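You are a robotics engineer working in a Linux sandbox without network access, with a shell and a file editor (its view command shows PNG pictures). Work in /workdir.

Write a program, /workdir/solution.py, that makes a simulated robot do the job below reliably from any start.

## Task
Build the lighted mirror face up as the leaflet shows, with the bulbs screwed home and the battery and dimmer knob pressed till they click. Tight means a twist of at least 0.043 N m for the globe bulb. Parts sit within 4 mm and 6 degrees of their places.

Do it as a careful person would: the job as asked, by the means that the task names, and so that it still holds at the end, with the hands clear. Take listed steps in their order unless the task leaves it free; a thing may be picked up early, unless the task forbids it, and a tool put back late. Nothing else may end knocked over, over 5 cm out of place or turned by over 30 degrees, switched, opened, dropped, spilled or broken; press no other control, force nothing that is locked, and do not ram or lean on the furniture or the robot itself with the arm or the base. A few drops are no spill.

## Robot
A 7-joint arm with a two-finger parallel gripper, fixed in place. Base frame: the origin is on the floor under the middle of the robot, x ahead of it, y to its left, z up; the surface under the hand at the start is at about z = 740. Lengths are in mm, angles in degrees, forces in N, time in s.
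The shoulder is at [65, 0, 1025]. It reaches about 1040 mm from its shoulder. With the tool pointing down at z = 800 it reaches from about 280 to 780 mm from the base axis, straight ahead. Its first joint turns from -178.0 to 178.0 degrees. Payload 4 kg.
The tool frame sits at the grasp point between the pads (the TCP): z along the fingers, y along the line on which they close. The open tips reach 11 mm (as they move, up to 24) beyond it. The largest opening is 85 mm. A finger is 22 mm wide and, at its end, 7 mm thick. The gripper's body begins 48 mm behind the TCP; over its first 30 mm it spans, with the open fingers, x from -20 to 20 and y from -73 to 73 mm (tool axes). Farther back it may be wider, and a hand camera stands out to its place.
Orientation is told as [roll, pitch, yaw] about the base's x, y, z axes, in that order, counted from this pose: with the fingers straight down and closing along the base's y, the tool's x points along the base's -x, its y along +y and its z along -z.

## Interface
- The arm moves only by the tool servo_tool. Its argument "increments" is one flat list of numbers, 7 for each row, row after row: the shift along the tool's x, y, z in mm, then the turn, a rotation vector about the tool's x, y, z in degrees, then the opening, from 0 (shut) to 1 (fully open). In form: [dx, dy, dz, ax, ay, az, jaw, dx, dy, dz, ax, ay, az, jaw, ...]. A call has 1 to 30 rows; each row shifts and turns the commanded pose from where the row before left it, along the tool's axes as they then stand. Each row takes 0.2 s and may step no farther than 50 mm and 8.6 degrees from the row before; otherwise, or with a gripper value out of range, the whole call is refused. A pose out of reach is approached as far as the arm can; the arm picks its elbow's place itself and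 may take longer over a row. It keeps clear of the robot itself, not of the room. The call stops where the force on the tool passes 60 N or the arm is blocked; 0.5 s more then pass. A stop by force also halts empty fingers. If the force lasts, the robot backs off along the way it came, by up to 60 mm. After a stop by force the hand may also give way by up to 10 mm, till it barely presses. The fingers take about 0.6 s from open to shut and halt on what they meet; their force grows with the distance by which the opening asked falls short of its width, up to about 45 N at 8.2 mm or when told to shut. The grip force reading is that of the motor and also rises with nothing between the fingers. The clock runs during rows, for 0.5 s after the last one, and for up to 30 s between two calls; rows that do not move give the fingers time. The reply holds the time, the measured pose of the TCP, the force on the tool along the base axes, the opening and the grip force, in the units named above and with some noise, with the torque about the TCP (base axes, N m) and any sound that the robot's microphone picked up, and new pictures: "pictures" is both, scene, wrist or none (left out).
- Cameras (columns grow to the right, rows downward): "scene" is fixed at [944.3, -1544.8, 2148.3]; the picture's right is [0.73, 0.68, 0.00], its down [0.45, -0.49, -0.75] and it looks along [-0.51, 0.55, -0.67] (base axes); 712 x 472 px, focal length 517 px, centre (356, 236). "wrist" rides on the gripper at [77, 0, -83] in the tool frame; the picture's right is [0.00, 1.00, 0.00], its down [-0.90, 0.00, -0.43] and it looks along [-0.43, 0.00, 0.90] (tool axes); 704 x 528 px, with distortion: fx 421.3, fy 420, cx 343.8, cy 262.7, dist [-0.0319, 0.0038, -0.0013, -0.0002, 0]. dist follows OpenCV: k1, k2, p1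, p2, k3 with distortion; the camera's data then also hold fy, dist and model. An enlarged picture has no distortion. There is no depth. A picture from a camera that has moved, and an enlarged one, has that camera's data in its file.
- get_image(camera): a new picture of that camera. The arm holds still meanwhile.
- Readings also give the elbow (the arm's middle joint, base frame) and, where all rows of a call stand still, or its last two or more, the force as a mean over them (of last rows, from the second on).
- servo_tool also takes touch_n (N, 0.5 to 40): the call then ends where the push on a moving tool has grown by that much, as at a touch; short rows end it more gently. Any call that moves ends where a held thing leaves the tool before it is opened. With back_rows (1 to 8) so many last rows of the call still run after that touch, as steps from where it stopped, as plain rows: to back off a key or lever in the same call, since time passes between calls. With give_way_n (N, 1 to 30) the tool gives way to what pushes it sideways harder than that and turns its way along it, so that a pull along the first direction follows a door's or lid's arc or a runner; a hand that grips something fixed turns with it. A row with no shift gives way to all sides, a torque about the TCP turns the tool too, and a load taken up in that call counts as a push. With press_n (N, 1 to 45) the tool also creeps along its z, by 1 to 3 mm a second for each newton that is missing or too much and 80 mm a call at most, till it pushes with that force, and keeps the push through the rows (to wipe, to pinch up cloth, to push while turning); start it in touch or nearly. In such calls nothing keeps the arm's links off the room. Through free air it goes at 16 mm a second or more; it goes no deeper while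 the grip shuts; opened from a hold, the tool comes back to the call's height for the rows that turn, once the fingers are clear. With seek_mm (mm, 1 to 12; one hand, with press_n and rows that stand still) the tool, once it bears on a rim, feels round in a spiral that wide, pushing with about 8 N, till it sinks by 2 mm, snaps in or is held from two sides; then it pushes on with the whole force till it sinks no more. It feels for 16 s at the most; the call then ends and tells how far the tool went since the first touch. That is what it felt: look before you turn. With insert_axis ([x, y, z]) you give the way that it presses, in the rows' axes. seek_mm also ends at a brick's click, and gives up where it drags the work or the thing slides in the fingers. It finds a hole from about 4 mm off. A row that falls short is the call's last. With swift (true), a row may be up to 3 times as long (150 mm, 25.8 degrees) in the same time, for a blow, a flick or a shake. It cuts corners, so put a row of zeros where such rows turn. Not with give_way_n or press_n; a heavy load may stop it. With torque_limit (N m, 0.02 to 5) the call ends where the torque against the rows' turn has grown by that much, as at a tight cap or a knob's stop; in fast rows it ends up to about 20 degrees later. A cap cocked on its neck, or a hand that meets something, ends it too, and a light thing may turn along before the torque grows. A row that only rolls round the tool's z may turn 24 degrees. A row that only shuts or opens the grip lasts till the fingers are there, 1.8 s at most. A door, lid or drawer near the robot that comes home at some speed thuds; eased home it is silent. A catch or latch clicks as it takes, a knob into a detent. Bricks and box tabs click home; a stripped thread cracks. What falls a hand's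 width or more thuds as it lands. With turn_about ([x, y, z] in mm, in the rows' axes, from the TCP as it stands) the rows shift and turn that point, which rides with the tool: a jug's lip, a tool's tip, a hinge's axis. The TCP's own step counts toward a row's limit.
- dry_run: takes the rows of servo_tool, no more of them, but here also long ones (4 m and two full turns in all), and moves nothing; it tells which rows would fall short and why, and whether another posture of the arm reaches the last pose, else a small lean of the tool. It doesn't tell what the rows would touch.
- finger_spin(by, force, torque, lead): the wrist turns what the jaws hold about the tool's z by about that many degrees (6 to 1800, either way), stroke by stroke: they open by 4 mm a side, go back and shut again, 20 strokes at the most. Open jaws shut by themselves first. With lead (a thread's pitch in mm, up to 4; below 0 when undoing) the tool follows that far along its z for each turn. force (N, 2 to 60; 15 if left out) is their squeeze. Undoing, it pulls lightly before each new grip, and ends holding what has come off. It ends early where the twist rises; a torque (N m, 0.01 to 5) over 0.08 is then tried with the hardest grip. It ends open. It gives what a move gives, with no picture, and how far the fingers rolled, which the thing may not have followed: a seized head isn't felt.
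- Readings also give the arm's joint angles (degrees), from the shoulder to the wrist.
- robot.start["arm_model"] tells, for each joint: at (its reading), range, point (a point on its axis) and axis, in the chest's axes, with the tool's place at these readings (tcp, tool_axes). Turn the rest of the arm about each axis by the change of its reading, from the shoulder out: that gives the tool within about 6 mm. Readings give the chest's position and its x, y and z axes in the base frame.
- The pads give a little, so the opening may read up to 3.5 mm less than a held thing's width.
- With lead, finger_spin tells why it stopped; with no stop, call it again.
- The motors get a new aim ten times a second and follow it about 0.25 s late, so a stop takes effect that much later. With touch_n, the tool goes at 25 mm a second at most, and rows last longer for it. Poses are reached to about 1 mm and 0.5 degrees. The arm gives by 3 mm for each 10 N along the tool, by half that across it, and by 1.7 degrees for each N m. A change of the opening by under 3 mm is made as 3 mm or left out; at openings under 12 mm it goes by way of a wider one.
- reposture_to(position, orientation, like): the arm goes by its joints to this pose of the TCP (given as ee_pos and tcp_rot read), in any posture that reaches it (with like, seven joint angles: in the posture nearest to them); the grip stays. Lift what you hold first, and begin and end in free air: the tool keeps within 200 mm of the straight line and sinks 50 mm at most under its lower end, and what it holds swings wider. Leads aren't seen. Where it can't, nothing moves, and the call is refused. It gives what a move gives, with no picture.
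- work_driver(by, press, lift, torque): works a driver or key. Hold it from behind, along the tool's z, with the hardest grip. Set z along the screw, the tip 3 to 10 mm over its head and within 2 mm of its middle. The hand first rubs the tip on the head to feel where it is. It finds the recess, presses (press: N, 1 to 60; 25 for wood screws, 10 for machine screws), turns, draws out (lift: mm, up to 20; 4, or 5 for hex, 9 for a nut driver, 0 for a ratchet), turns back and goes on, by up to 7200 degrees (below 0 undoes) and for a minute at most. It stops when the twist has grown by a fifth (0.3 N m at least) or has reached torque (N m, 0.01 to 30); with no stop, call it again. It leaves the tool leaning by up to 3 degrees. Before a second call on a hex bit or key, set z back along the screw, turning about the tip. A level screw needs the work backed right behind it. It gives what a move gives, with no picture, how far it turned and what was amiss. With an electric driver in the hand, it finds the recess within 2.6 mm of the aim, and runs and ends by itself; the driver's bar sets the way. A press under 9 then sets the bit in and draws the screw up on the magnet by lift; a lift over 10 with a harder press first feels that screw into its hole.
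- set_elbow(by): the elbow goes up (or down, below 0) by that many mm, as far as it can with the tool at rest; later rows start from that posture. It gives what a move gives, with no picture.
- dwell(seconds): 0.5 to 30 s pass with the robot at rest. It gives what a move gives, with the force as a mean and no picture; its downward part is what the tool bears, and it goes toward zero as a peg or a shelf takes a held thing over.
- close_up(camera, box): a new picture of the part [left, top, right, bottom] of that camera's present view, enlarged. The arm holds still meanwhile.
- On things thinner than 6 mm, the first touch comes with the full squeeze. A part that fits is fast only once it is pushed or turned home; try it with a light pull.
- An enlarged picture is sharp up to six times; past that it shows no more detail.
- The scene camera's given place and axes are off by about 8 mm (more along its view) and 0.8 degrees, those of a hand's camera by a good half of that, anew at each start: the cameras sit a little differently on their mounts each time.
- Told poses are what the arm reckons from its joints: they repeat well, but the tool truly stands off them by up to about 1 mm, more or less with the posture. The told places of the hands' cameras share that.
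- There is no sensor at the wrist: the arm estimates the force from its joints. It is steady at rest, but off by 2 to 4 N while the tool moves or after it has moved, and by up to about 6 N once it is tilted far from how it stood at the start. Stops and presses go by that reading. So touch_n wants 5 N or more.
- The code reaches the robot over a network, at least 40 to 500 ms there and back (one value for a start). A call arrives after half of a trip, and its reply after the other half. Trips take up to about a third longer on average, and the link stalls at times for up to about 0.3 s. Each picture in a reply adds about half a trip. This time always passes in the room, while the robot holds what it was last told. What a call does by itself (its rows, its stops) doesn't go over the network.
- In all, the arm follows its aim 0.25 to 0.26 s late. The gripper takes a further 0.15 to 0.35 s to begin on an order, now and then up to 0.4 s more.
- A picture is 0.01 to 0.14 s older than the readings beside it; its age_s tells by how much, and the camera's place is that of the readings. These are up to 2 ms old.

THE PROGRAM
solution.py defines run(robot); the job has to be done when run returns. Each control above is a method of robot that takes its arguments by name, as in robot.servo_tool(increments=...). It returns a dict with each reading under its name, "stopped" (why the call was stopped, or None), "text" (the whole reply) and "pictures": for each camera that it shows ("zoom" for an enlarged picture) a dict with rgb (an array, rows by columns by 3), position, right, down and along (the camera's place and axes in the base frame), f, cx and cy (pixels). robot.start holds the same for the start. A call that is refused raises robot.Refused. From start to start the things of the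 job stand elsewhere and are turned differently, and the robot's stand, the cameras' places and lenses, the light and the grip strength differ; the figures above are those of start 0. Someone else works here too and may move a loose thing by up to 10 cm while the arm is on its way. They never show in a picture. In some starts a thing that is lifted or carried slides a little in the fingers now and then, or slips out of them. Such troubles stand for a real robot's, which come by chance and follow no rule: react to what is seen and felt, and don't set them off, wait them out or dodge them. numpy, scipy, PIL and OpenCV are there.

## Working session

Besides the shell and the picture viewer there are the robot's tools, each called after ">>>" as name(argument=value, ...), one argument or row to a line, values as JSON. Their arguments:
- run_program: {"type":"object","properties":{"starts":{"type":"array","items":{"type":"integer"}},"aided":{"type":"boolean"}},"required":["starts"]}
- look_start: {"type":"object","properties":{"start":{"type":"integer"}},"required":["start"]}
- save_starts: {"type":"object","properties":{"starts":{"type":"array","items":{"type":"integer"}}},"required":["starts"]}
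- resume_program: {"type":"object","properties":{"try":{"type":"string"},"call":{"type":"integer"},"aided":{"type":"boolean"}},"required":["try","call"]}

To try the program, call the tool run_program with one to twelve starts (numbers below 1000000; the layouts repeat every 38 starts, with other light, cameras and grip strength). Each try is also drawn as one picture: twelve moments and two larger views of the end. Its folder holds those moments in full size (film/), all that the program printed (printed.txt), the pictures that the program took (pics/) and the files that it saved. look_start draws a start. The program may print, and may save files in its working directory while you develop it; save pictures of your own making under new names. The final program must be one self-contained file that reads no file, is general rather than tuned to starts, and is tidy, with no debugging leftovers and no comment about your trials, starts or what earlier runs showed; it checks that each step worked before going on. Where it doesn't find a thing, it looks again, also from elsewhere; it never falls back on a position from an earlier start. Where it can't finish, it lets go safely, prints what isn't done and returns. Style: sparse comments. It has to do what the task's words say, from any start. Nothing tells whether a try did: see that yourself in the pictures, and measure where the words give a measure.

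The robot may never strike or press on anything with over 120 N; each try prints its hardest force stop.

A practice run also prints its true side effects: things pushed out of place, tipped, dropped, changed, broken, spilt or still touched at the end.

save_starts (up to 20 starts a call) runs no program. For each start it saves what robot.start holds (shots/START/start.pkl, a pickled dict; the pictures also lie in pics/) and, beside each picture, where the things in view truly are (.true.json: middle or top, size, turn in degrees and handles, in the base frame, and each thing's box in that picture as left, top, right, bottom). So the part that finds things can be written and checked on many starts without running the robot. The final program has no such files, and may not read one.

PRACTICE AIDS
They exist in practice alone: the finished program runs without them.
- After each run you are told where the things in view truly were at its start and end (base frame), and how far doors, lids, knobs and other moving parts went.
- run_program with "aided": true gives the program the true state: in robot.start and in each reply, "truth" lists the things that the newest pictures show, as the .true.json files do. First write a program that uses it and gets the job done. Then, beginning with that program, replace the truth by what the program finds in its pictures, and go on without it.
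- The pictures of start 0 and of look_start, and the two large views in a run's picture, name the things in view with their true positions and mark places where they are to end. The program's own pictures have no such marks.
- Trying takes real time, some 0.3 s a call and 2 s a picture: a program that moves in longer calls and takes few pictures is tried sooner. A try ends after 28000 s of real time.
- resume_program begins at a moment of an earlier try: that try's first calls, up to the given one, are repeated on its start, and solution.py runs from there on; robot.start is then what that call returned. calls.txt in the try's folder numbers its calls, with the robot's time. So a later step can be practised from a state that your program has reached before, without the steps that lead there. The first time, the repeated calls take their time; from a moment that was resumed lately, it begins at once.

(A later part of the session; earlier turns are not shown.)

```bash
cd /workdir && ls && cat mk.sh && wc -l src/* dev/*.py && cat src/a_geometry.py src/b_parts.py
```

```text
__pycache__
data
dev
mk.sh
pics
runs
sheet.py
shots
solution.py
src
start0
summ.py
tile.py
#!/bin/bash
# mk.sh [main file] : debug build ; mk.sh final : clean build
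cd /workdir
if [ "$1" = final ]; then cat src/[a-z]_*.py | grep -v '^ *say(' > solution.py
else cat src/[a-y]_*.py ${1:-src/z_run.py} dev/debug.py > solution.py; fi
python -m py_compile solution.py
  164 src/a_geometry.py
   92 src/b_parts.py
  200 src/c_vision.py
   82 src/d_arm.py
   55 src/e_find.py
  140 src/f_bench.py
   45 dev/base.py
   14 dev/collect.py
   30 dev/debug.py
   39 dev/exp.py
   40 dev/geo.py
   22 dev/k1.py
   24 dev/k2.py
   34 dev/kin.py
   28 dev/lib.py
   52 dev/m1.py
   40 dev/m2.py
   39 dev/run.py
    6 dev/sheet.py
 1146 total
"""Builds the lighted mirror: battery, pane, trim rings, bulbs and dimmer knob, in the leaflet's order."""
from functools import cached_property
from itertools import combinations, product

import cv2
import numpy as np
from scipy.ndimage import map_coordinates
from scipy.optimize import least_squares
from scipy.spatial.transform import Rotation

X, Y, Z = np.eye(3)


class Trouble(Exception):
    pass


# ---------------------------------------------------------------- geometry (mm, degrees)

def norm(v):
    return np.linalg.norm(v, axis=-1)


def unit(v):
    return v / np.maximum(norm(v), 1e-9)[..., None]


def wrap(degrees):
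    return (degrees + 180) % 360 - 180


def angle(a, b):
    return np.degrees(np.arctan2(norm(np.cross(a, b)), np.dot(a, b)))


def bearing(v):
    return np.degrees(np.arctan2(v[1], v[0]))


def toward(degrees):
    return np.array([np.cos(np.radians(degrees)), np.sin(np.radians(degrees)), 0])


def turn(vector):
    return Rotation.from_rotvec(vector, degrees=True).as_matrix()


def turn_of(R):
    return Rotation.from_matrix(R).as_rotvec(degrees=True)


def swing(a, b):
    """The shortest turn that takes direction a to b."""
    return unit(np.cross(a, b) + 1e-7 * X) * angle(a, b)


def hand(heading, lean=0, way=0):
    """Tool axes with the camera on the side `heading` and the fingers leaning toward `way`."""
    return turn(lean * np.cross(toward(way), Z)) @ turn(heading * Z) @ np.diag([1, -1, -1])


def heading_and_tilt(R):
    tilt = swing(-Z, R[:, 2])
    return bearing(turn(-tilt) @ R[:, 0]), tilt


class Pose:
    def __init__(self, p=(0, 0, 0), R=np.eye(3)):
        self.p, self.R = np.array(p, float), R

    def __call__(self, points):
        return np.asarray(points) @ self.R.T + self.p

    def __matmul__(self, other):
        return Pose(self(other.p), self.R @ other.R)

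    def local(self, points):
        return (points - self.p) @ self.R

    def inverse(self):
        return Pose(-self.p @ self.R, self.R.T)

    def moved(self, shift):
        return Pose(self.p + shift, self.R)

    def back(self, distance):
        return self.moved(-distance * self.R[:, 2])


# A curve is an array of (point, tangent) pairs.

def circle(r, at, count=32):
    t = np.arange(count) * 2 * np.pi / count
    out = np.c_[np.cos(t), np.sin(t), 0 * t]
    return np.stack([r * out + at, np.cross(Z, out)], 1)


def line(a, b, count):
    points = np.linspace(a, b, count + 2)[1:-1]
    return np.stack([points, np.tile(unit(np.subtract(b, a)), (count, 1))], 1)


def polygon(corners, z, step):
    ends = np.c_[corners, np.full(len(corners), z)].astype(float)
    return np.concatenate([line(a, b, max(2, int(norm(b - a) / step))) for a, b in zip(ends, np.roll(ends, 1, 0))])


def rectangle(x0, x1, y0, y1, z, step):
    return polygon([(x0, y0), (x1, y0), (x1, y1), (x0, y1)], z, step)


NO_CURVE = np.zeros((0, 2, 3))


class Box:
    def __init__(self, x0, x1, y0, y1, z0, z1):
        self.middle = np.array([x1 + x0, y1 + y0, z1 + z0]) / 2
        self.half = np.array([x1 - x0, y1 - y0, z1 - z0]) / 2

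    def distance(self, q):
        d = np.abs(q - self.middle) - self.half
        return norm(np.maximum(d, 0)) + np.minimum(d.max(-1), 0)

    def silhouette(self, eye):
        return NO_CURVE


class Ball:
    def __init__(self, r):
        self.r = r

    def distance(self, q):
        return norm(q) - self.r

    def silhouette(self, eye):
        k = self.r / norm(eye)
        return circle(self.r * np.sqrt(1 - k * k), self.r * k * Z, 48) @ turn(swing(Z, eye)).T


class Cone:
    """A cut cone or cylinder along z, hollow if it has a bore."""

    def __init__(self, r0, z0, r1, z1, bore=0, at=(0, 0)):
        self.r0, self.z0, self.r1, self.z1, self.bore, self.at = r0, z0, r1, z1, bore, np.array([*at, 0])
        self.outward, self.upward = unit(np.array([z1 - z0, r0 - r1]))

    def distance(self, q):
        r, z = norm((q - self.at)[..., :2]), q[..., 2]
        side = (r - self.r0) * self.outward + (z - self.z0) * self.upward
        if self.bore:
            side = np.maximum(side, self.bore - r)
        cap = np.maximum(self.z0 - z, z - self.z1)
        return np.hypot(np.maximum(side, 0), np.maximum(cap, 0)) + np.minimum(np.maximum(side, cap), 0)

    def silhouette(self, eye):
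        eye = eye - self.at
        cosine = (self.r0 - self.upward / self.outward * (eye[2] - self.z0)) / max(norm(eye[:2]), 1e-6)
        if abs(cosine) > 0.95 or angle(eye, Z) < 12:
            return NO_CURVE
        ways = [toward(bearing(eye) + side * np.degrees(np.arccos(cosine))) for side in (1, -1)]
        count = int((self.z1 - self.z0) / 3) + 1
        return np.concatenate([line(self.at + self.r0 * w + self.z0 * Z, self.at + self.r1 * w + self.z1 * Z, count)
                               for w in ways])


# ---------------------------------------------------------------- the parts of the kit

class Shape:
    def __init__(self, name, size, solids, edges):
        self.name, self.size, self.solids = name, size, solids
        self.edges = np.concatenate([NO_CURVE, *edges])
        self.spheres = np.array([(*p, 1) for p in self.edges[::3, 0]] + [(0, 0, 0, s.r) for s in solids if type(s) is Ball])


SOCKETS = [(x, y) for x in (-105, 105) for y in (68, 0, -68)]
SOCKET_TOP, SHAFT_TOP, PANE_THICKNESS = 22, 12, 3
SHAFT, POCKET = (0, -74), (0, 10)
POCKET_RIM = np.add(POCKET, [(36, 23.5), (15, 23.5), (15, 43), (-15, 43), (-15, 23.5), (-36, 23.5),
                             (-36, -23.5), (-15, -23.5), (-15, -43), (15, -43), (15, -23.5), (36, -23.5)])
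TRAY_HOLES = [(x, y, 0) for x in (-70, 0, 70) for y in (-35, 35)]

# Flat parts have their origin in the middle of their top, small parts in their middle, the bulb in its globe's.
HOUSING = Shape('housing', 170,
                [Box(-125, 125, -95, 95, -40, 0), Cone(3, 0, 3, SHAFT_TOP, at=SHAFT),
                 *[Cone(10.5, 0, 10.5, SOCKET_TOP, at=s) for s in SOCKETS]],
                [rectangle(-125, 125, -95, 95, 0, 14), polygon(POCKET_RIM, 0, 7),
                 *[circle(r, (*s, z), 16) for s in SOCKETS for r, z in ((10.5, 0), (10.5, 21), (7.35, 21.3))]])
PANE = Shape('pane', 180, [Box(-140, 140, -110, 110, -PANE_THICKNESS, 0)],
             [rectangle(-140, 140, -110, 110, 0, 10), circle(7.4, (*SHAFT, 0), 12),
              *[circle(11.5, (*s, 0), 20) for s in SOCKETS]])
TRAY = Shape('tray', 110, [Box(-90, 90, -55, 55, -15, 0)],
             [rectangle(-90, 90, -55, 55, 0, 10), *[circle(7.75, h, 12) for h in TRAY_HOLES]])
MAT = Shape('mat', 800, [Box(-695, 185, -220, 80, -21, -15), Box(-627, -475, -117, -9, -15, 9)], [])
LEAFLET = Shape('leaflet', 400, [Box(-212, 212, 0, 305, -200, 0)], [rectangle(-212, 212, 0, 305, 0, 10)])
BATTERY = Shape('battery', 45, [Box(-35, 35, -22.5, 22.5, -8, 8)],
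                [rectangle(-35, 35, -22.5, 22.5, 7.6, 4), rectangle(-17.5, 17.5, -18, 18, 8.1, 3)])
RING = Shape('ring', 20, [Cone(17.5, -7, 17.5, 7, bore=12)],
             [circle(r, z * Z) for r in (17.5, 12) for z in (7, -7)])
KNOB = Shape('knob', 16, [Cone(13, -8, 13, 6.5), Cone(13, 6.5, 11.5, 8)], [circle(13, z * Z) for z in (6.5, -8)])
BULB = Shape('bulb', 36, [Ball(18.75), Cone(10, -22, 15.5, -10.5), Cone(6.6, -35, 6.6, -22)],
             [circle(10, -22 * Z, 24), circle(6.4, -35 * Z, 20)])
GLOBE = Shape('globe', 20, BULB.solids[:1], [])
SOCKET = Shape('socket', 25, [Cone(10.5, 0, 10.5, SOCKET_TOP)], [circle(10.5, 0 * Z), circle(10.5, 21 * Z)])


class Thing:
    def __init__(self, shape, pose):
        self.shape, self.pose = shape, pose

    def distance(self, points):
        q = self.pose.local(points)
        return np.min([solid.distance(q) for solid in self.shape.solids], axis=0)

    def outline(self, eye, others=()):
        """Its edges and silhouettes that show from `eye`, in its own frame."""
        curve = np.concatenate([self.shape.edges, *[s.silhouette(self.pose.local(eye)) for s in self.shape.solids]])
        points = self.pose(curve[:, 0])
        rays = unit(eye - points)
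        blockers = [self, *[t for t in others if t is not self and t.may_hide(self, eye)]]
        travelled, hidden = np.full(len(points), 0.8), np.zeros(len(points), bool)
        for _ in range(22):
            gap = np.min([t.distance(points + rays * travelled[:, None]) for t in blockers], axis=0)
            hidden |= gap < -0.2
            travelled = np.minimum(travelled + np.maximum(gap, 1.2), norm(eye - points))
        return curve[~hidden]

    def may_hide(self, other, eye):
        way = np.linspace(other.pose.p, eye, 12)
        return self.distance(way).min() < other.shape.size + 15


def fingertip(width):
    """How far the fingertips reach beyond the TCP at this opening."""
    return np.sqrt(57.5 ** 2 - (width / 2 - 5.5) ** 2) - 33


def finger(width, side):
    """Spheres (x, y, z, r) that fill one finger with its linkage."""
    y, tip = width / 2, fingertip(width)
    swung = np.radians(39 - 46 * width / 85)
    knuckle = np.array([30.6 + 31.7 * np.cos(swung), -83.5 + 31.7 * np.sin(swung)])
    joint = np.array([y + 25.5, tip - 51])
    spheres = [(x, y + dy, tip - dz, 1.5) for x in (-9.5, -3, 3, 9.5) for dy in (1.5, 6) for dz in (1.5, 7, 13, 20, 28)]
    spheres += [(x, y + dy, tip - dz, r) for x in (-6, 6) for dy, dz, r in ((7, 24, 5), (9, 33, 7), (16, 43, 8))]
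    spheres += [(x, *yz, 8) for x in (-6, 6) for yz in np.linspace(joint, knuckle, 4)]
    spheres += [(x, *yz, 8) for x in (-12, 12) for yz in np.linspace((y + 7.5, tip - 44), (13, -77), 4)]
    return np.array(spheres) * (1, side, 1, 1)


WRIST = np.array([(0, y, -72, 22) for y in (-20, 0, 20)] + [(0, 0, -z, 46) for z in range(112, 340, 28)]
                 + [(79, 0, -90, 22), (55, 0, -112, 16)] + [(55, y, -185, 24) for y in (-30, 0, 30)], float)


def gripper(width):
    return np.concatenate([finger(width, 1), finger(width, -1), WRIST])
```

```bash
cd /workdir && cat src/c_vision.py src/d_arm.py
```

```text
# ---------------------------------------------------------------- seeing

def camera_pose(picture):
    axes = np.array([picture['right'], picture['down'], picture['along']], float).T
    return Pose(picture['position'], Rotation.from_matrix(axes).as_matrix())


class Camera:
    """The wrist camera's told place on the tool, and the correction found for it."""

    def __init__(self, mount):
        self.mount, self.correction, self.doubt = mount, Pose(), 5


class View:
    def __init__(self, picture, camera, width):
        self.camera, self.width, self.told = camera, width, camera_pose(picture)
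        self.tool = self.told @ camera.mount.inverse()
        self.rgb = picture['rgb']
        self.focal = np.array([picture['f'], picture.get('fy', picture['f'])])
        self.centre = np.array([picture['cx'], picture['cy']]) - 0.5
        self.lens = np.array(picture.get('dist', np.zeros(5)), float)
        self.mask_fingers(camera.doubt)

    @property
    def pose(self):
        return self.told @ self.camera.correction

    def project(self, points, pose=None):
        q = (pose or self.pose).local(points)
        depth = np.maximum(q[..., 2], 1)
        x, y = np.clip(q[..., 0] / depth, -2, 2), np.clip(q[..., 1] / depth, -2, 2)
        k1, k2, p1, p2, k3 = self.lens
        r = x * x + y * y
        g = 1 + r * (k1 + r * (k2 + r * k3)) + 2 * (p1 * y + p2 * x)
        return np.stack([x * g + p2 * r, y * g + p1 * r], -1) * self.focal + self.centre

    def cast(self, pixels, z):
        """Where these pixels' rays meet the level z."""
        flat = cv2.undistortPoints(((pixels - self.centre) / self.focal).reshape(-1, 1, 2), np.eye(3), self.lens)[:, 0]
        rays = np.c_[flat, np.ones(len(flat))] @ self.pose.R.T
        return self.pose.p + rays * (z - self.pose.p[2]) / np.minimum(rays[:, 2:], -1e-3)

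    def frames(self, point, margin=0):
        uv = self.project(point)
        return (uv > -margin).all() and (uv < np.add(self.rgb.shape[1::-1], margin)).all()

    def scale(self, point):
        return self.focal[0] / max(self.pose.local(point)[2], 50)

    def mask_fingers(self, margin):
        mask = np.zeros(self.rgb.shape[:2], np.uint8)
        mask[3:-3, 3:-3] = 1
        corners = np.array(list(product((-1, 1), repeat=3)))
        for side in (1, -1):
            spheres = finger(self.width, side)
            for part in (spheres[:44], spheres[42:46], spheres[44:][spheres[44:, 2] > -50]):
                points = (part[:, None, :3] + corners * (part[:, 3, None, None] + margin)).reshape(-1, 3)
                cv2.fillConvexPoly(mask, cv2.convexHull(self.project(self.tool(points)).astype(np.int32)), 0)
        self.clear = mask.astype(bool)

    def pixel(self, uv):
        rows, columns = self.rgb.shape[:2]
        return np.clip(uv[..., 1] + 0.5, 0, rows - 1).astype(int), np.clip(uv[..., 0] + 0.5, 0, columns - 1).astype(int)

    def colours(self, points):
        pixels = self.pixel(self.project(points))
        return self.rgb[pixels][self.clear[pixels]].astype(float)

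    def slopes(self, blur):
        """Colour gradients along x and y, relative to the brightness nearby."""
        image = cv2.GaussianBlur(self.rgb.astype(np.float32), (0, 0), blur)
        level = cv2.GaussianBlur(image.mean(2), (0, 0), 3)[..., None] + 50
        return [cv2.Sobel(image, -1, dx, 1 - dx) * (blur / 8) / level for dx in (1, 0)]

    @cached_property
    def sharp(self):
        return np.dstack(self.slopes(0.8)).astype(np.float16)

    @cached_property
    def grain(self):
        """Per pixel, the edge direction doubled, as a complex number that is small where there is no clear edge."""
        gx, gy = self.slopes(1.1)
        xx, yy, xy = (gx * gx).sum(2), (gy * gy).sum(2), (gx * gy).sum(2)
        field = np.dstack([xx - yy, 2 * xy]) / (xx + yy + 0.025 ** 2)[..., None]
        return cv2.GaussianBlur(field, (0, 0), 0.8).view(np.complex64)[..., 0] * self.clear

    def trace(self, pose, curve):
        """Pixels and normals of a curve."""
        uv = self.project(pose(curve[:, 0]))
        along = unit(self.project(pose(curve[:, 0] + 0.05 * curve[:, 1])) - uv)
        return uv, along[:, ::-1] * (1, -1)

    def edges(self, uv, normals, reach):
        """Along each normal the likeliest edge within about `reach` pixels: its offset and its clearness, 0 to 1."""
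        steps = np.arange(-np.ceil(2 * reach + 1), np.ceil(2 * reach + 1.1), 0.5)
        spots = uv[:, None] + normals[:, None] * steps[:, None]
        corner = np.floor(spots)
        share, g = spots - corner, 0
        for offset in product((0, 1), repeat=2):
            g = g + self.sharp[self.pixel(corner + offset)] * np.prod(np.where(offset, share, 1 - share), -1)[..., None]
        nx, ny = normals.T[:, :, None, None]
        across, along = norm(g[..., :3] * nx + g[..., 3:] * ny), norm(g[..., :3] * ny - g[..., 3:] * nx)
        a, b, c = across[:, :-2], across[:, 1:-1], across[:, 2:]
        strength = np.maximum(b - 1.5 * along[:, 1:-1], 0) * ((b >= a) & (b > c))
        clearness = strength ** 2 / (strength ** 2 + 0.02 ** 2)
        offsets = steps[1:-1] + 0.25 * (a - c) / np.minimum(a - 2 * b + c, -1e-9)
        best = np.arange(len(uv)), (clearness * strength ** 0.25 * np.exp(-0.5 * (steps[1:-1] / reach) ** 2)).argmax(1)
        return np.clip(offsets[best], -99, 99), clearness[best]


def shown(thing, view, others=()):
    curve = thing.outline(view.pose.p, others)
    return curve[view.clear[view.pixel(view.project(thing.pose(curve[:, 0])))]]


def scan(thing, views, shifts, others=()):
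    """How well the thing's outline meets the views' edges after each of these small shifts, up to 1."""
    total, seen, most = 0, 0, 1
    for view in views:
        curve = thing.outline(view.pose.p, others)
        uv, normals = view.trace(thing.pose, curve)
        drift = np.array([view.trace(thing.pose.moved(axis), curve)[0] - uv for axis in (X, Y, Z)], np.float32)
        pixels = view.pixel(np.tensordot(shifts.astype(np.float32), drift, 1) + uv.astype(np.float32))
        total = total + (view.grain[pixels] @ np.conj((normals @ [1, 1j]) ** 2).astype(np.complex64)).real
        seen, most = seen + view.clear[pixels].sum(1), max(most, len(curve))
    return total / np.maximum(seen, 0.7 * most)


def sightings(shape, view, places, floor):
    """The spots, best first, within 30 mm of these poses where the shape's outline scores above `floor`."""
    found = []
    for place in places:
        if view.frames(place.p, 30 * view.scale(place.p)):
            shifts = grid(31, np.clip(2.4 / view.scale(place.p), 1, 2))
            scores = scan(Thing(shape, place), [view], shifts @ place.R.T)
            found += [(scores[i], place.moved(place.R @ shifts[i])) for i in np.argsort(-scores)[:60] if scores[i] > floor]
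    kept = []
    for score, pose in sorted(found, key=lambda f: -f[0]):
        if all(norm(pose.p - other.p) > 14 for _, other in kept):
            kept.append((score, pose))
    return kept


def grid(reach, step):
    ticks = np.arange(-(reach // step), reach // step + 1) * step
    return np.array(list(product(ticks, ticks, [0])), float)


def matches(thing, view, curve, reach):
    uv, normals = view.trace(thing.pose, curve)
    offsets, clearness = view.edges(uv, normals, reach)
    return uv + normals * offsets[:, None], normals, clearness


def fit(thing, views, shift, spin, others=(), reach=2.5, free_camera=False):
    """Pull the thing's outline onto the edges within about `reach` mm.

    `shift` and `spin` say how far it is likely to be off, along and about its own axes.
    """
    start, camera = thing.pose, views[0].camera
    spread = np.r_[np.broadcast_to(shift, 3), np.broadcast_to(spin, 3), [5, 5, 5, 1, 1, 1] * free_camera]
    x = np.zeros(len(spread))

    def settle(x):
        d = x * spread
        thing.pose = start @ Pose(d[:3], turn(d[3:6]))
        if free_camera:
            camera.correction = Pose(d[6:9], turn(d[9:]))

    def misses(x):
        settle(x)
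        return np.concatenate([((view.project(thing.pose(curve[:, 0])) - spots) * normals).sum(1) * weights
                               for view, curve, spots, normals, weights in pairs] + [0.5 * x])

    for stage, share in enumerate((1, 0.7, 0.5, 0.3, 0.2, 0.15)):
        if stage in (0, 3):
            curves = [shown(thing, view, others) for view in views]
        pairs = []
        for view, curve in zip(views, curves):
            pixels = max(reach * share * view.scale(thing.pose.p), 1.2)
            spots, normals, clearness = matches(thing, view, curve, pixels)
            miss = ((view.project(thing.pose(curve[:, 0])) - spots) * normals).sum(1)
            pairs.append((view, curve, spots, normals, np.sqrt(clearness / (1 + (1.5 * miss / pixels) ** 2))))
        x = least_squares(misses, x, max_nfev=3).x
        settle(x)
    return agreement(thing, views, others)


def agreement(thing, views, others=()):
    """The share of the thing's visible outline that lies on edges."""
    total, count = 0, 0
    for view in views:
        curve = shown(thing, view, others)
        slack = 0.6 + 0.25 * view.scale(thing.pose.p)
        offsets, clearness = view.edges(*view.trace(thing.pose, curve), slack)
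        total, count = total + (clearness * np.exp(-0.5 * (offsets / slack) ** 2)).sum(), count + len(curve)
    return total / max(count, 30)


# ---------------------------------------------------------------- the arm

SHOULDER = np.array([60, 0, 1025])
UPPER_ARM, FOREARM, WRIST_TO_TCP = 421, 314, 309.5


def roll(pose):
    """About what the last joint reads at this pose."""
    return wrap(heading_and_tilt(pose.R)[0] - bearing(pose.back(WRIST_TO_TCP).p - SHOULDER))


def ease(pose):
    """How far the pose is from the limits of reach and wrist bend, in about degrees; below 0 it is beyond them."""
    span = pose.back(WRIST_TO_TCP).p - SHOULDER
    length = norm(span)
    room = min(UPPER_ARM + FOREARM - 6 - length, length - 255) / 2
    if room < 0:
        return room
    bend = np.degrees(np.arccos((FOREARM ** 2 + length ** 2 - UPPER_ARM ** 2) / (2 * FOREARM * length)))
    forearm = turn(bend * unit(np.cross(Z, span))) @ span
    return min(room, 115 - angle(forearm, pose.R[:, 2]))


class Arm:
    def __init__(self, robot):
        self.robot, self.jaw = robot, 85
        self.note(robot.start)

    def note(self, reply):
        R = Rotation.from_euler('xyz', reply['tcp_rot'], degrees=True).as_matrix() @ np.diag([-1, 1, -1])
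        self.reply, self.pose, self.width = reply, Pose(reply['ee_pos'], R), reply['grip_width']
        return reply

    def rows(self, path, step, sweep):
        rows, here = [], self.pose
        for goal in path:
            shift, spin = goal.p - here.p, turn_of(here.R.T @ goal.R)
            n = int(max(norm(shift) / step, norm(spin) / sweep)) + 1
            rows += [[*(shift / n @ here.R @ turn(spin * k / n)), *(spin / n), self.jaw / 85] for k in range(n)]
            here = goal
        return rows

    def send(self, rows, **options):
        for i in range(0, len(rows), 30):
            reply = self.note(self.robot.servo_tool(increments=np.ravel(rows[i:i + 30]).tolist(), **options))
            if reply['stopped'] or 'out of reach' in reply['text']:
                return False
        return True

    def move(self, *path, step=45, sweep=8, **options):
        """Go through these poses in straight lines; tells whether it got to the end."""
        return self.send(self.rows(path, step, sweep), **options)

    def stay(self, count=1, **options):
        return self.send([[0] * 6 + [self.jaw / 85]] * count, **options)

    def grip(self, jaw):
        self.jaw = jaw
        self.stay()

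    def reaches(self, path):
        rows = self.rows(path, 400, 45)
        if len(rows) > 30:
            return False
        try:
            return 'every row is in reach' in self.robot.dry_run(increments=np.ravel(rows).tolist())['text']
        except self.robot.Refused:
            return False

    def glides(self, goal, rise):
        """Arched paths to the goal, turning the hand one way round or the other, the likelier first."""
        (h0, tilt0), (h1, tilt1) = heading_and_tilt(self.pose.R), heading_and_tilt(goal.R)
        now = self.reply['joint angles'][6]
        now += wrap(roll(self.pose) - now)
        ends = [roll(goal)] + [roll(goal) - np.sign(roll(goal)) * 360] * int(abs(roll(goal)) > 130)
        for end in sorted(ends, key=lambda e: abs(e) + abs(e - now) / 4):
            sweep = end - now + wrap(h1 - h0 - end + now)
            n = int(max(norm(goal.p - self.pose.p) / 70, abs(sweep) / 25, norm(tilt1 - tilt0) / 15, 3 * (rise > 0))) + 1
            yield [Pose(self.pose.p + t * (goal.p - self.pose.p) + rise * min(1, 4 * t, 4 - 4 * t) * Z,
                        turn(tilt0 + t * (tilt1 - tilt0)) @ hand(h0 + t * sweep)) for t in np.arange(1, n + 1) / n]
```

```bash
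cd /workdir && cat src/e_find.py src/f_bench.py dev/debug.py dev/collect.py dev/lib.py
```

```text
# ---------------------------------------------------------------- finding things

TABLE = 740


def mat_middle(views):
    """Roughly where the teal mat lies within reach, or None."""
    for view in views:
        r, g, b = cv2.GaussianBlur(view.rgb, (0, 0), 1).astype(float).transpose(2, 0, 1)
        pixels = np.argwhere((g > 1.12 * r + 4) & (b > 0.98 * r) & (b < 1.15 * g))[:, ::-1]
        if len(pixels) > 100:
            spots = view.cast(pixels, TABLE)
            spots = spots[norm(spots[:, :2]) < 1000]
            if len(spots) > 100:
                return np.percentile(spots, (5, 95), axis=0).mean(0)


def disc(centre, r, R=np.eye(3)):
    return np.concatenate([circle(k * r, 0 * Z, int(20 * k))[:, 0] for k in (0.3, 0.65, 1)]) @ R.T + centre


def find_housing(view, level):
    """The housing, told by its pattern of dark sockets on white."""
    below = view.cast(view.centre[None], level)[0]
    sockets = []
    for _, pose in sightings(SOCKET, view, [Pose(below + cell) for cell in grid(360, 60)], 0.4):
        body, around = view.colours(disc(pose(11 * Z), 6)), view.colours(pose(circle(19, 0 * Z)[:, 0]))
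        if len(body) and len(around) and np.median(body) < 0.55 * np.median(around.min(1)):
            sockets.append(pose.p)
    sockets, model, guesses = np.array(sockets[:14]), np.c_[SOCKETS, np.zeros(6)], []
    for (a, b), (m, n) in product(combinations(sockets, 2), product(model, model)):
        if abs(norm(b - a) / max(norm(n - m), 1) - 1) < 0.08:
            R = turn((bearing(b - a) - bearing(n - m)) * Z)
            pose = Pose((a + b - R @ (m + n)) / 2, R)
            misses = norm(pose(model)[:, None] - sockets).min(1)
            if (misses < 9).sum() >= 4 and R[:, 1] @ (pose.p - SHOULDER) > 0:
                guesses.append((np.minimum(misses, 9).sum(), pose))
    for _, pose in sorted(guesses, key=lambda g: g[0])[:3]:
        housing = Thing(HOUSING, pose)
        if fit(housing, [view], 10, (1, 1, 3), reach=6) > 0.5:
            return housing


def find_large(shape, views, hint, reach, yaws, others):
    """The best match of a large outline around `hint`, with its agreement."""
    views = sorted(views, key=lambda view: -len(shown(Thing(shape, hint), view)))[:6]
    shifts, best = grid(30, 2), (-1, hint)
    for cell, yaw in product(grid(reach, 60), yaws):
        place = Pose(hint.p + cell, turn(yaw * Z) @ hint.R)
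        scores = scan(Thing(shape, place), views, shifts)
        best = max(best, (scores.max(), place.moved(shifts[scores.argmax()])), key=lambda b: b[0])
    thing = Thing(shape, best[1])
    return thing, fit(thing, views, 4, 1, others, reach=4)


# ---------------------------------------------------------------- moving and looking about the bench

class Bench:
    def __init__(self, robot):
        self.robot, self.arm = robot, Arm(robot)
        self.camera = Camera(self.arm.pose.inverse() @ camera_pose(robot.start['pictures']['wrist']))
        self.things, self.held, self.table = [], None, TABLE

    def gaps(self, poses, width, things, load=None):
        """For each tool pose, the least distance of the hand and its load from these things and the table."""
        spheres = gripper(width)
        if load:
            spheres = np.r_[spheres, np.c_[load.pose(load.shape.spheres[:, :3]), load.shape.spheres[:, 3]]]
        points = np.array([pose(spheres[:, :3]) for pose in poses])
        least = (points[..., 2] - spheres[:, 3]).min(1) - self.table
        for thing in things:
            near = norm(points - thing.pose.p) < thing.shape.size + spheres[:, 3] + 40
            distances = np.full(near.shape, np.inf)
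            distances[near] = thing.distance(points[near])
            least = np.minimum(least, (distances - spheres[:, 3]).min(1))
        return least

    def route(self, goal, then=()):
        """A clear path to the goal from which the poses `then` are in reach too, or None."""
        width = max(self.arm.width, self.arm.jaw)
        needed = min(25, self.gaps([self.arm.pose, goal], width, self.things, self.held).min() - 3)
        for rise in (0, 50, 110, 180):
            for path in self.arm.glides(goal, rise):
                halves = [Pose((a.p + b.p) / 2, b.R) for a, b in zip([self.arm.pose, *path], path)]
                if self.gaps(path + halves, width, self.things, self.held).min() > needed:
                    if self.arm.reaches([*path, *then]):
                        return path

    def travel(self, *goals):
        """Go to the first of these poses that has a clear path."""
        for goal in goals:
            path = self.route(goal)
            if path:
                return self.follow(*path)
        raise Trouble('no clear path')

    def follow(self, *path, **options):
        if not self.arm.move(*path, **options):
            raise Trouble(self.arm.reply['stopped'] or 'a pose was out of reach')

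    def snap(self):
        return View(self.robot.get_image(camera='wrist')['pictures']['wrist'], self.camera, self.arm.width)

    def aimed(self, spot, R, distance, rise=0.12):
        """The tool pose with these axes whose camera sees the spot a little above the picture's middle."""
        mount = self.camera.mount
        return Pose(spot - R @ (mount.p + distance * mount.R @ (0, -rise, 1)), R)

    def roomy(self, poses):
        return [p for p in poses if ease(p) > 3 and self.gaps([p], 85, self.things, self.held)[0] > 25]

    def look(self, spot, distance, swivel=0, lean=25):
        """A picture of the spot from above, or None if there is no place to take it from."""
        out = bearing(spot - SHOULDER)
        poses = [self.aimed(spot, hand(out + swivel, lean + more, out), distance * farther)
                 for farther in (1, 1.2) for more in (0, 10, 20, -12, 30)]
        for pose in self.roomy(poses)[:3]:
            path = self.route(pose)
            if path:
                self.follow(*path)
                return self.snap()

    def close_looks(self, thing):
        """Two pictures of a small thing from side by side."""
        spot, out = thing.pose.p, bearing(thing.pose.p - SHOULDER)
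        around = disc(spot + 8 * Z, 16)
        for distance, swivel, lean in product((210, 260, 330), (0, -50, 50), (15, 28, 40, 52, 2)):
            middle = self.aimed(spot, hand(out + swivel, lean, out), distance)
            pair = sorted([middle.moved(s * 0.21 * distance * middle.R[:, 1]) for s in (1, -1)],
                          key=lambda p: norm(p.p - self.arm.pose.p))
            sight = np.concatenate([np.linspace(around, p(self.camera.mount.p), 24)[2:] for p in pair])
            if len(self.roomy(pair)) < 2 or any(t.distance(sight).min() < 0 for t in self.things if t is not thing):
                continue
            path = self.route(pair[0], pair[1:])
            if path:
                self.follow(*path)
                first = self.snap()
                self.follow(pair[1])
                return [first, self.snap()]
        raise Trouble(f'no view of the {thing.shape.name}')

    def seek_housing(self):
        pictures = self.robot.start['pictures']
        guess = mat_middle([View(pictures[name], self.camera, 85) for name in ('scene', 'wrist')])
        spots = [r * toward(a) + TABLE * Z for a in range(-150, 180, 25) for r in (450, 680)]
        guess = self.arm.pose.p * (1, 1, 0) + TABLE * Z if guess is None else guess
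        for spot in [guess, *sorted(spots, key=lambda s: norm(s - guess))]:
            view = self.look(spot, 400)
            housing = view and find_housing(view, TABLE + 46)
            if housing:
                return housing, view
        raise Trouble('the housing was not found')

    def explore(self):
        """Find the housing, calibrate the camera on it, and map what stands around it."""
        self.housing, first = self.seek_housing()
        self.housing.pose.R = turn(bearing(self.housing.pose.R[:, 0]) * Z)
        say('housing', self.housing.pose.p, bearing(self.housing.pose.R[:, 0]))
        self.things = [self.housing]
        views = [self.look(self.housing.pose.p, *how) for how in ((300, 80, 12), (290, 20, 35), (280, -30, 0), (300, -85, 20))]
        views = [first, *filter(None, views)]
        for reach in (9, 4, 2):
            score = fit(self.housing, views, 10, (0.01, 0.01, 3), reach=reach, free_camera=True)
        say('calibrated', score, self.housing.pose.p, self.camera.correction.p, turn_of(self.camera.correction.R))
        if score < 0.5 or len(views) < 4:
            raise Trouble('the camera could not be calibrated')
        self.camera.doubt, self.table = 0.6, self.housing.pose.p[2] - 46
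        for view in views:
            view.mask_fingers(self.camera.doubt)
        self.frame = Pose(self.housing.pose.p * (1, 1, 0) + self.table * Z, self.housing.pose.R)
        self.things.append(Thing(LEAFLET, self.frame @ Pose((0, 140, 0), turn(60 * X))))
        views += self.survey([(-300, -20), (-190, -150), (10, -150), (190, -130), (380, -130), (400, 110), (220, 130)])
        self.things.pop()
        self.tray = self.locate(TRAY, views, (255, 35, 21), 0, (-2, 0, 2))
        self.things.append(Thing(MAT, self.tray.pose))
        self.locate(LEAFLET, views, (-20, 160, 3), 60, range(-12, 13, 2))
        self.pane = self.locate(PANE, views, (-295, -25, 33), 0, range(-4, 5, 2))
        return views

    def survey(self, spots, swivel=0):
        return list(filter(None, [self.look(self.frame((*spot, 0)), 365, swivel) for spot in spots]))

    def locate(self, shape, views, usual, slope, yaws):
        """Find a large thing, first near where it belongs beside the housing, then with new pictures farther around."""
        hint = self.frame @ Pose(usual, turn(slope * X))
        for reach in (60, 180):
            thing, score = find_large(shape, views, hint, reach, yaws, self.things)
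            say(shape.name, score, self.frame.local(thing.pose.p), turn_of(hint.R.T @ thing.pose.R))
            if score > 0.4:
                self.things.append(thing)
                return thing
            views = views + self.survey([np.add(usual[:2], d) for d in ((-90, -40), (90, -40))], 30)
        raise Trouble(f'the {shape.name} was not found')


import pickle, sys, time, traceback
np.set_printoptions(suppress=True, precision=2, linewidth=200)
LOG = open('log.txt', 'w'); CALLS = []; TRUTH = []
def say(*a):
    print(f'[{len(CALLS)}]', *[round(float(x), 2) if isinstance(x, (float, np.floating)) else x for x in a], file=LOG, flush=True)
class Recorder:
    def __init__(s, robot): s.robot, s.start, s.Refused = robot, robot.start, robot.Refused
    def __getattr__(s, name):
        def call(**k):
            who = [f.name for f in traceback.extract_stack()[:-1]][-5:]
            try: o = getattr(s.robot, name)(**k)
            except s.Refused as e:
                CALLS.append((name, k, None, who)); say('REFUSED', name, e); raise
            c = dict(o); c['pictures'] = {n: {**p, 'rgb': cv2.imencode('.png', p['rgb'])[1]} for n, p in o.get('pictures', {}).items()}
            if name != 'get_image': c.pop('truth', None)
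            elif 'truth' in o: TRUTH[:] = o['truth']
            CALLS.append((name, k, c, who))
            if o.get('stopped') and 'as much as' not in o['stopped'] and 'twist' not in o['stopped']: say('STOPPED', o['stopped'])
            if 'heard' in o['text']: say('HEARD', [l for l in o['text'].split('\n') if 'heard' in l])
            if 'out of reach' in o['text'] and name != 'dry_run': say('REACH', [l for l in o['text'].split('\n') if 'out of reach' in l])
            return o
        return call
_run = run
def run(robot):
    t = time.time()
    try: _run(Recorder(robot))
    finally:
        say('real time', time.time() - t, 'cpu', time.process_time())
        pickle.dump((dict(robot.start), CALLS), open('calls.pkl', 'wb'))
def run(robot):
    b = Bench(robot); b.explore(); T = {}
    for tr in [robot.start['truth']] + [c[2]['truth'] for c in CALLS if c[0] == 'get_image']:
        for t in tr: T[(t['name'], tuple(np.round(np.array(t['centre']) / 15)))] = t
    parts = [t for t in T.values() if t['name'].split()[-1] in ('ring', 'knob', 'pack', 'bulb')]
    parts.sort(key=lambda t: -b.frame.local(np.array(t['centre']))[0]); n = 0
    things = [Thing(GLOBE if 'bulb' in t['name'] else RING, Pose(np.add(t['centre'], (0, 0, 8 if 'bulb' in t['name'] and t['tilt'] < 5 else 0)))) for t in parts]
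    b.things += things
    for t, th in zip(parts, things):
        if t['tilt'] < 3 and t['name'].split()[-1] in ('ring', 'bulb'):
            n += 1
            if n not in (2, 5): continue
        try: b.close_looks(th); CALLS[-1][3].append(t)
        except Trouble as e: say('FAIL', e, t)
import glob, pickle, time, sys
for f in sorted(glob.glob('/workdir/src/[a-y]_*.py')): exec(compile(open(f).read(), f, 'exec'))
np.set_printoptions(suppress=True, precision=2, linewidth=170)
def load(s):
    d = pickle.load(open(f'/workdir/data/set{s}.pkl', 'rb')); st = d['start']
    class Rb: start = st
    cam = Camera(Arm(Rb).pose.inverse() @ camera_pose(st['pictures']['wrist'])); V = {}
    for n, (p, w) in d['views'].items():
        p['rgb'] = cv2.imdecode(p['rgb'], 1); V[n] = View(p, cam, w)
    return d, V, cam, Pose(*d['H'])
def draw(v, things, others=(), k=2, box=None):
    im = v.rgb[:, :, ::-1].copy(); im[~v.clear] = im[~v.clear] // 2 + np.array([60, 0, 60], np.uint8)
    im = cv2.resize(im, None, fx=k, fy=k, interpolation=cv2.INTER_CUBIC)
    for t in things:
        for p in v.project(t.pose(shown(t, v, others)[:, 0])): cv2.circle(im, tuple(np.round(((p + .5) * k - .5) * 8).astype(int)), 9, (0, 0, 255), -1, cv2.LINE_AA, 3)
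    if box is not None:
        c = ((v.project(box[0]) + .5) * k).astype(int); r = int(box[1]); im = cv2.copyMakeBorder(im, 900, 900, 900, 900, 0); c = np.clip(c + 900, r, 2000); im = im[c[1] - r:c[1] + r, c[0] - r:c[0] + r]
    return im
def sheet(ims, cols, out='/tmp/a.png'):
    ims = list(ims)
    while len(ims) % cols: ims.append(ims[0] * 0)
    cv2.imwrite(out, np.vstack([np.hstack(ims[i:i + cols]) for i in range(0, len(ims), cols)]))
def calibrated(s):
    d, V, cam, H = load(s); h = Thing(HOUSING, H.moved(786 * Z)); vs = [V[n] for n in V if n[0] in 'fc']
    fit(h, vs, 10, (.01, .01, 3), reach=6, free_camera=True); a = fit(h, vs, 10, (.01, .01, 3), reach=2, free_camera=True)
    cam.doubt = .8
    for v in V.values(): v.mask_fingers(.8)
    return d, V, cam, H, h, a
```

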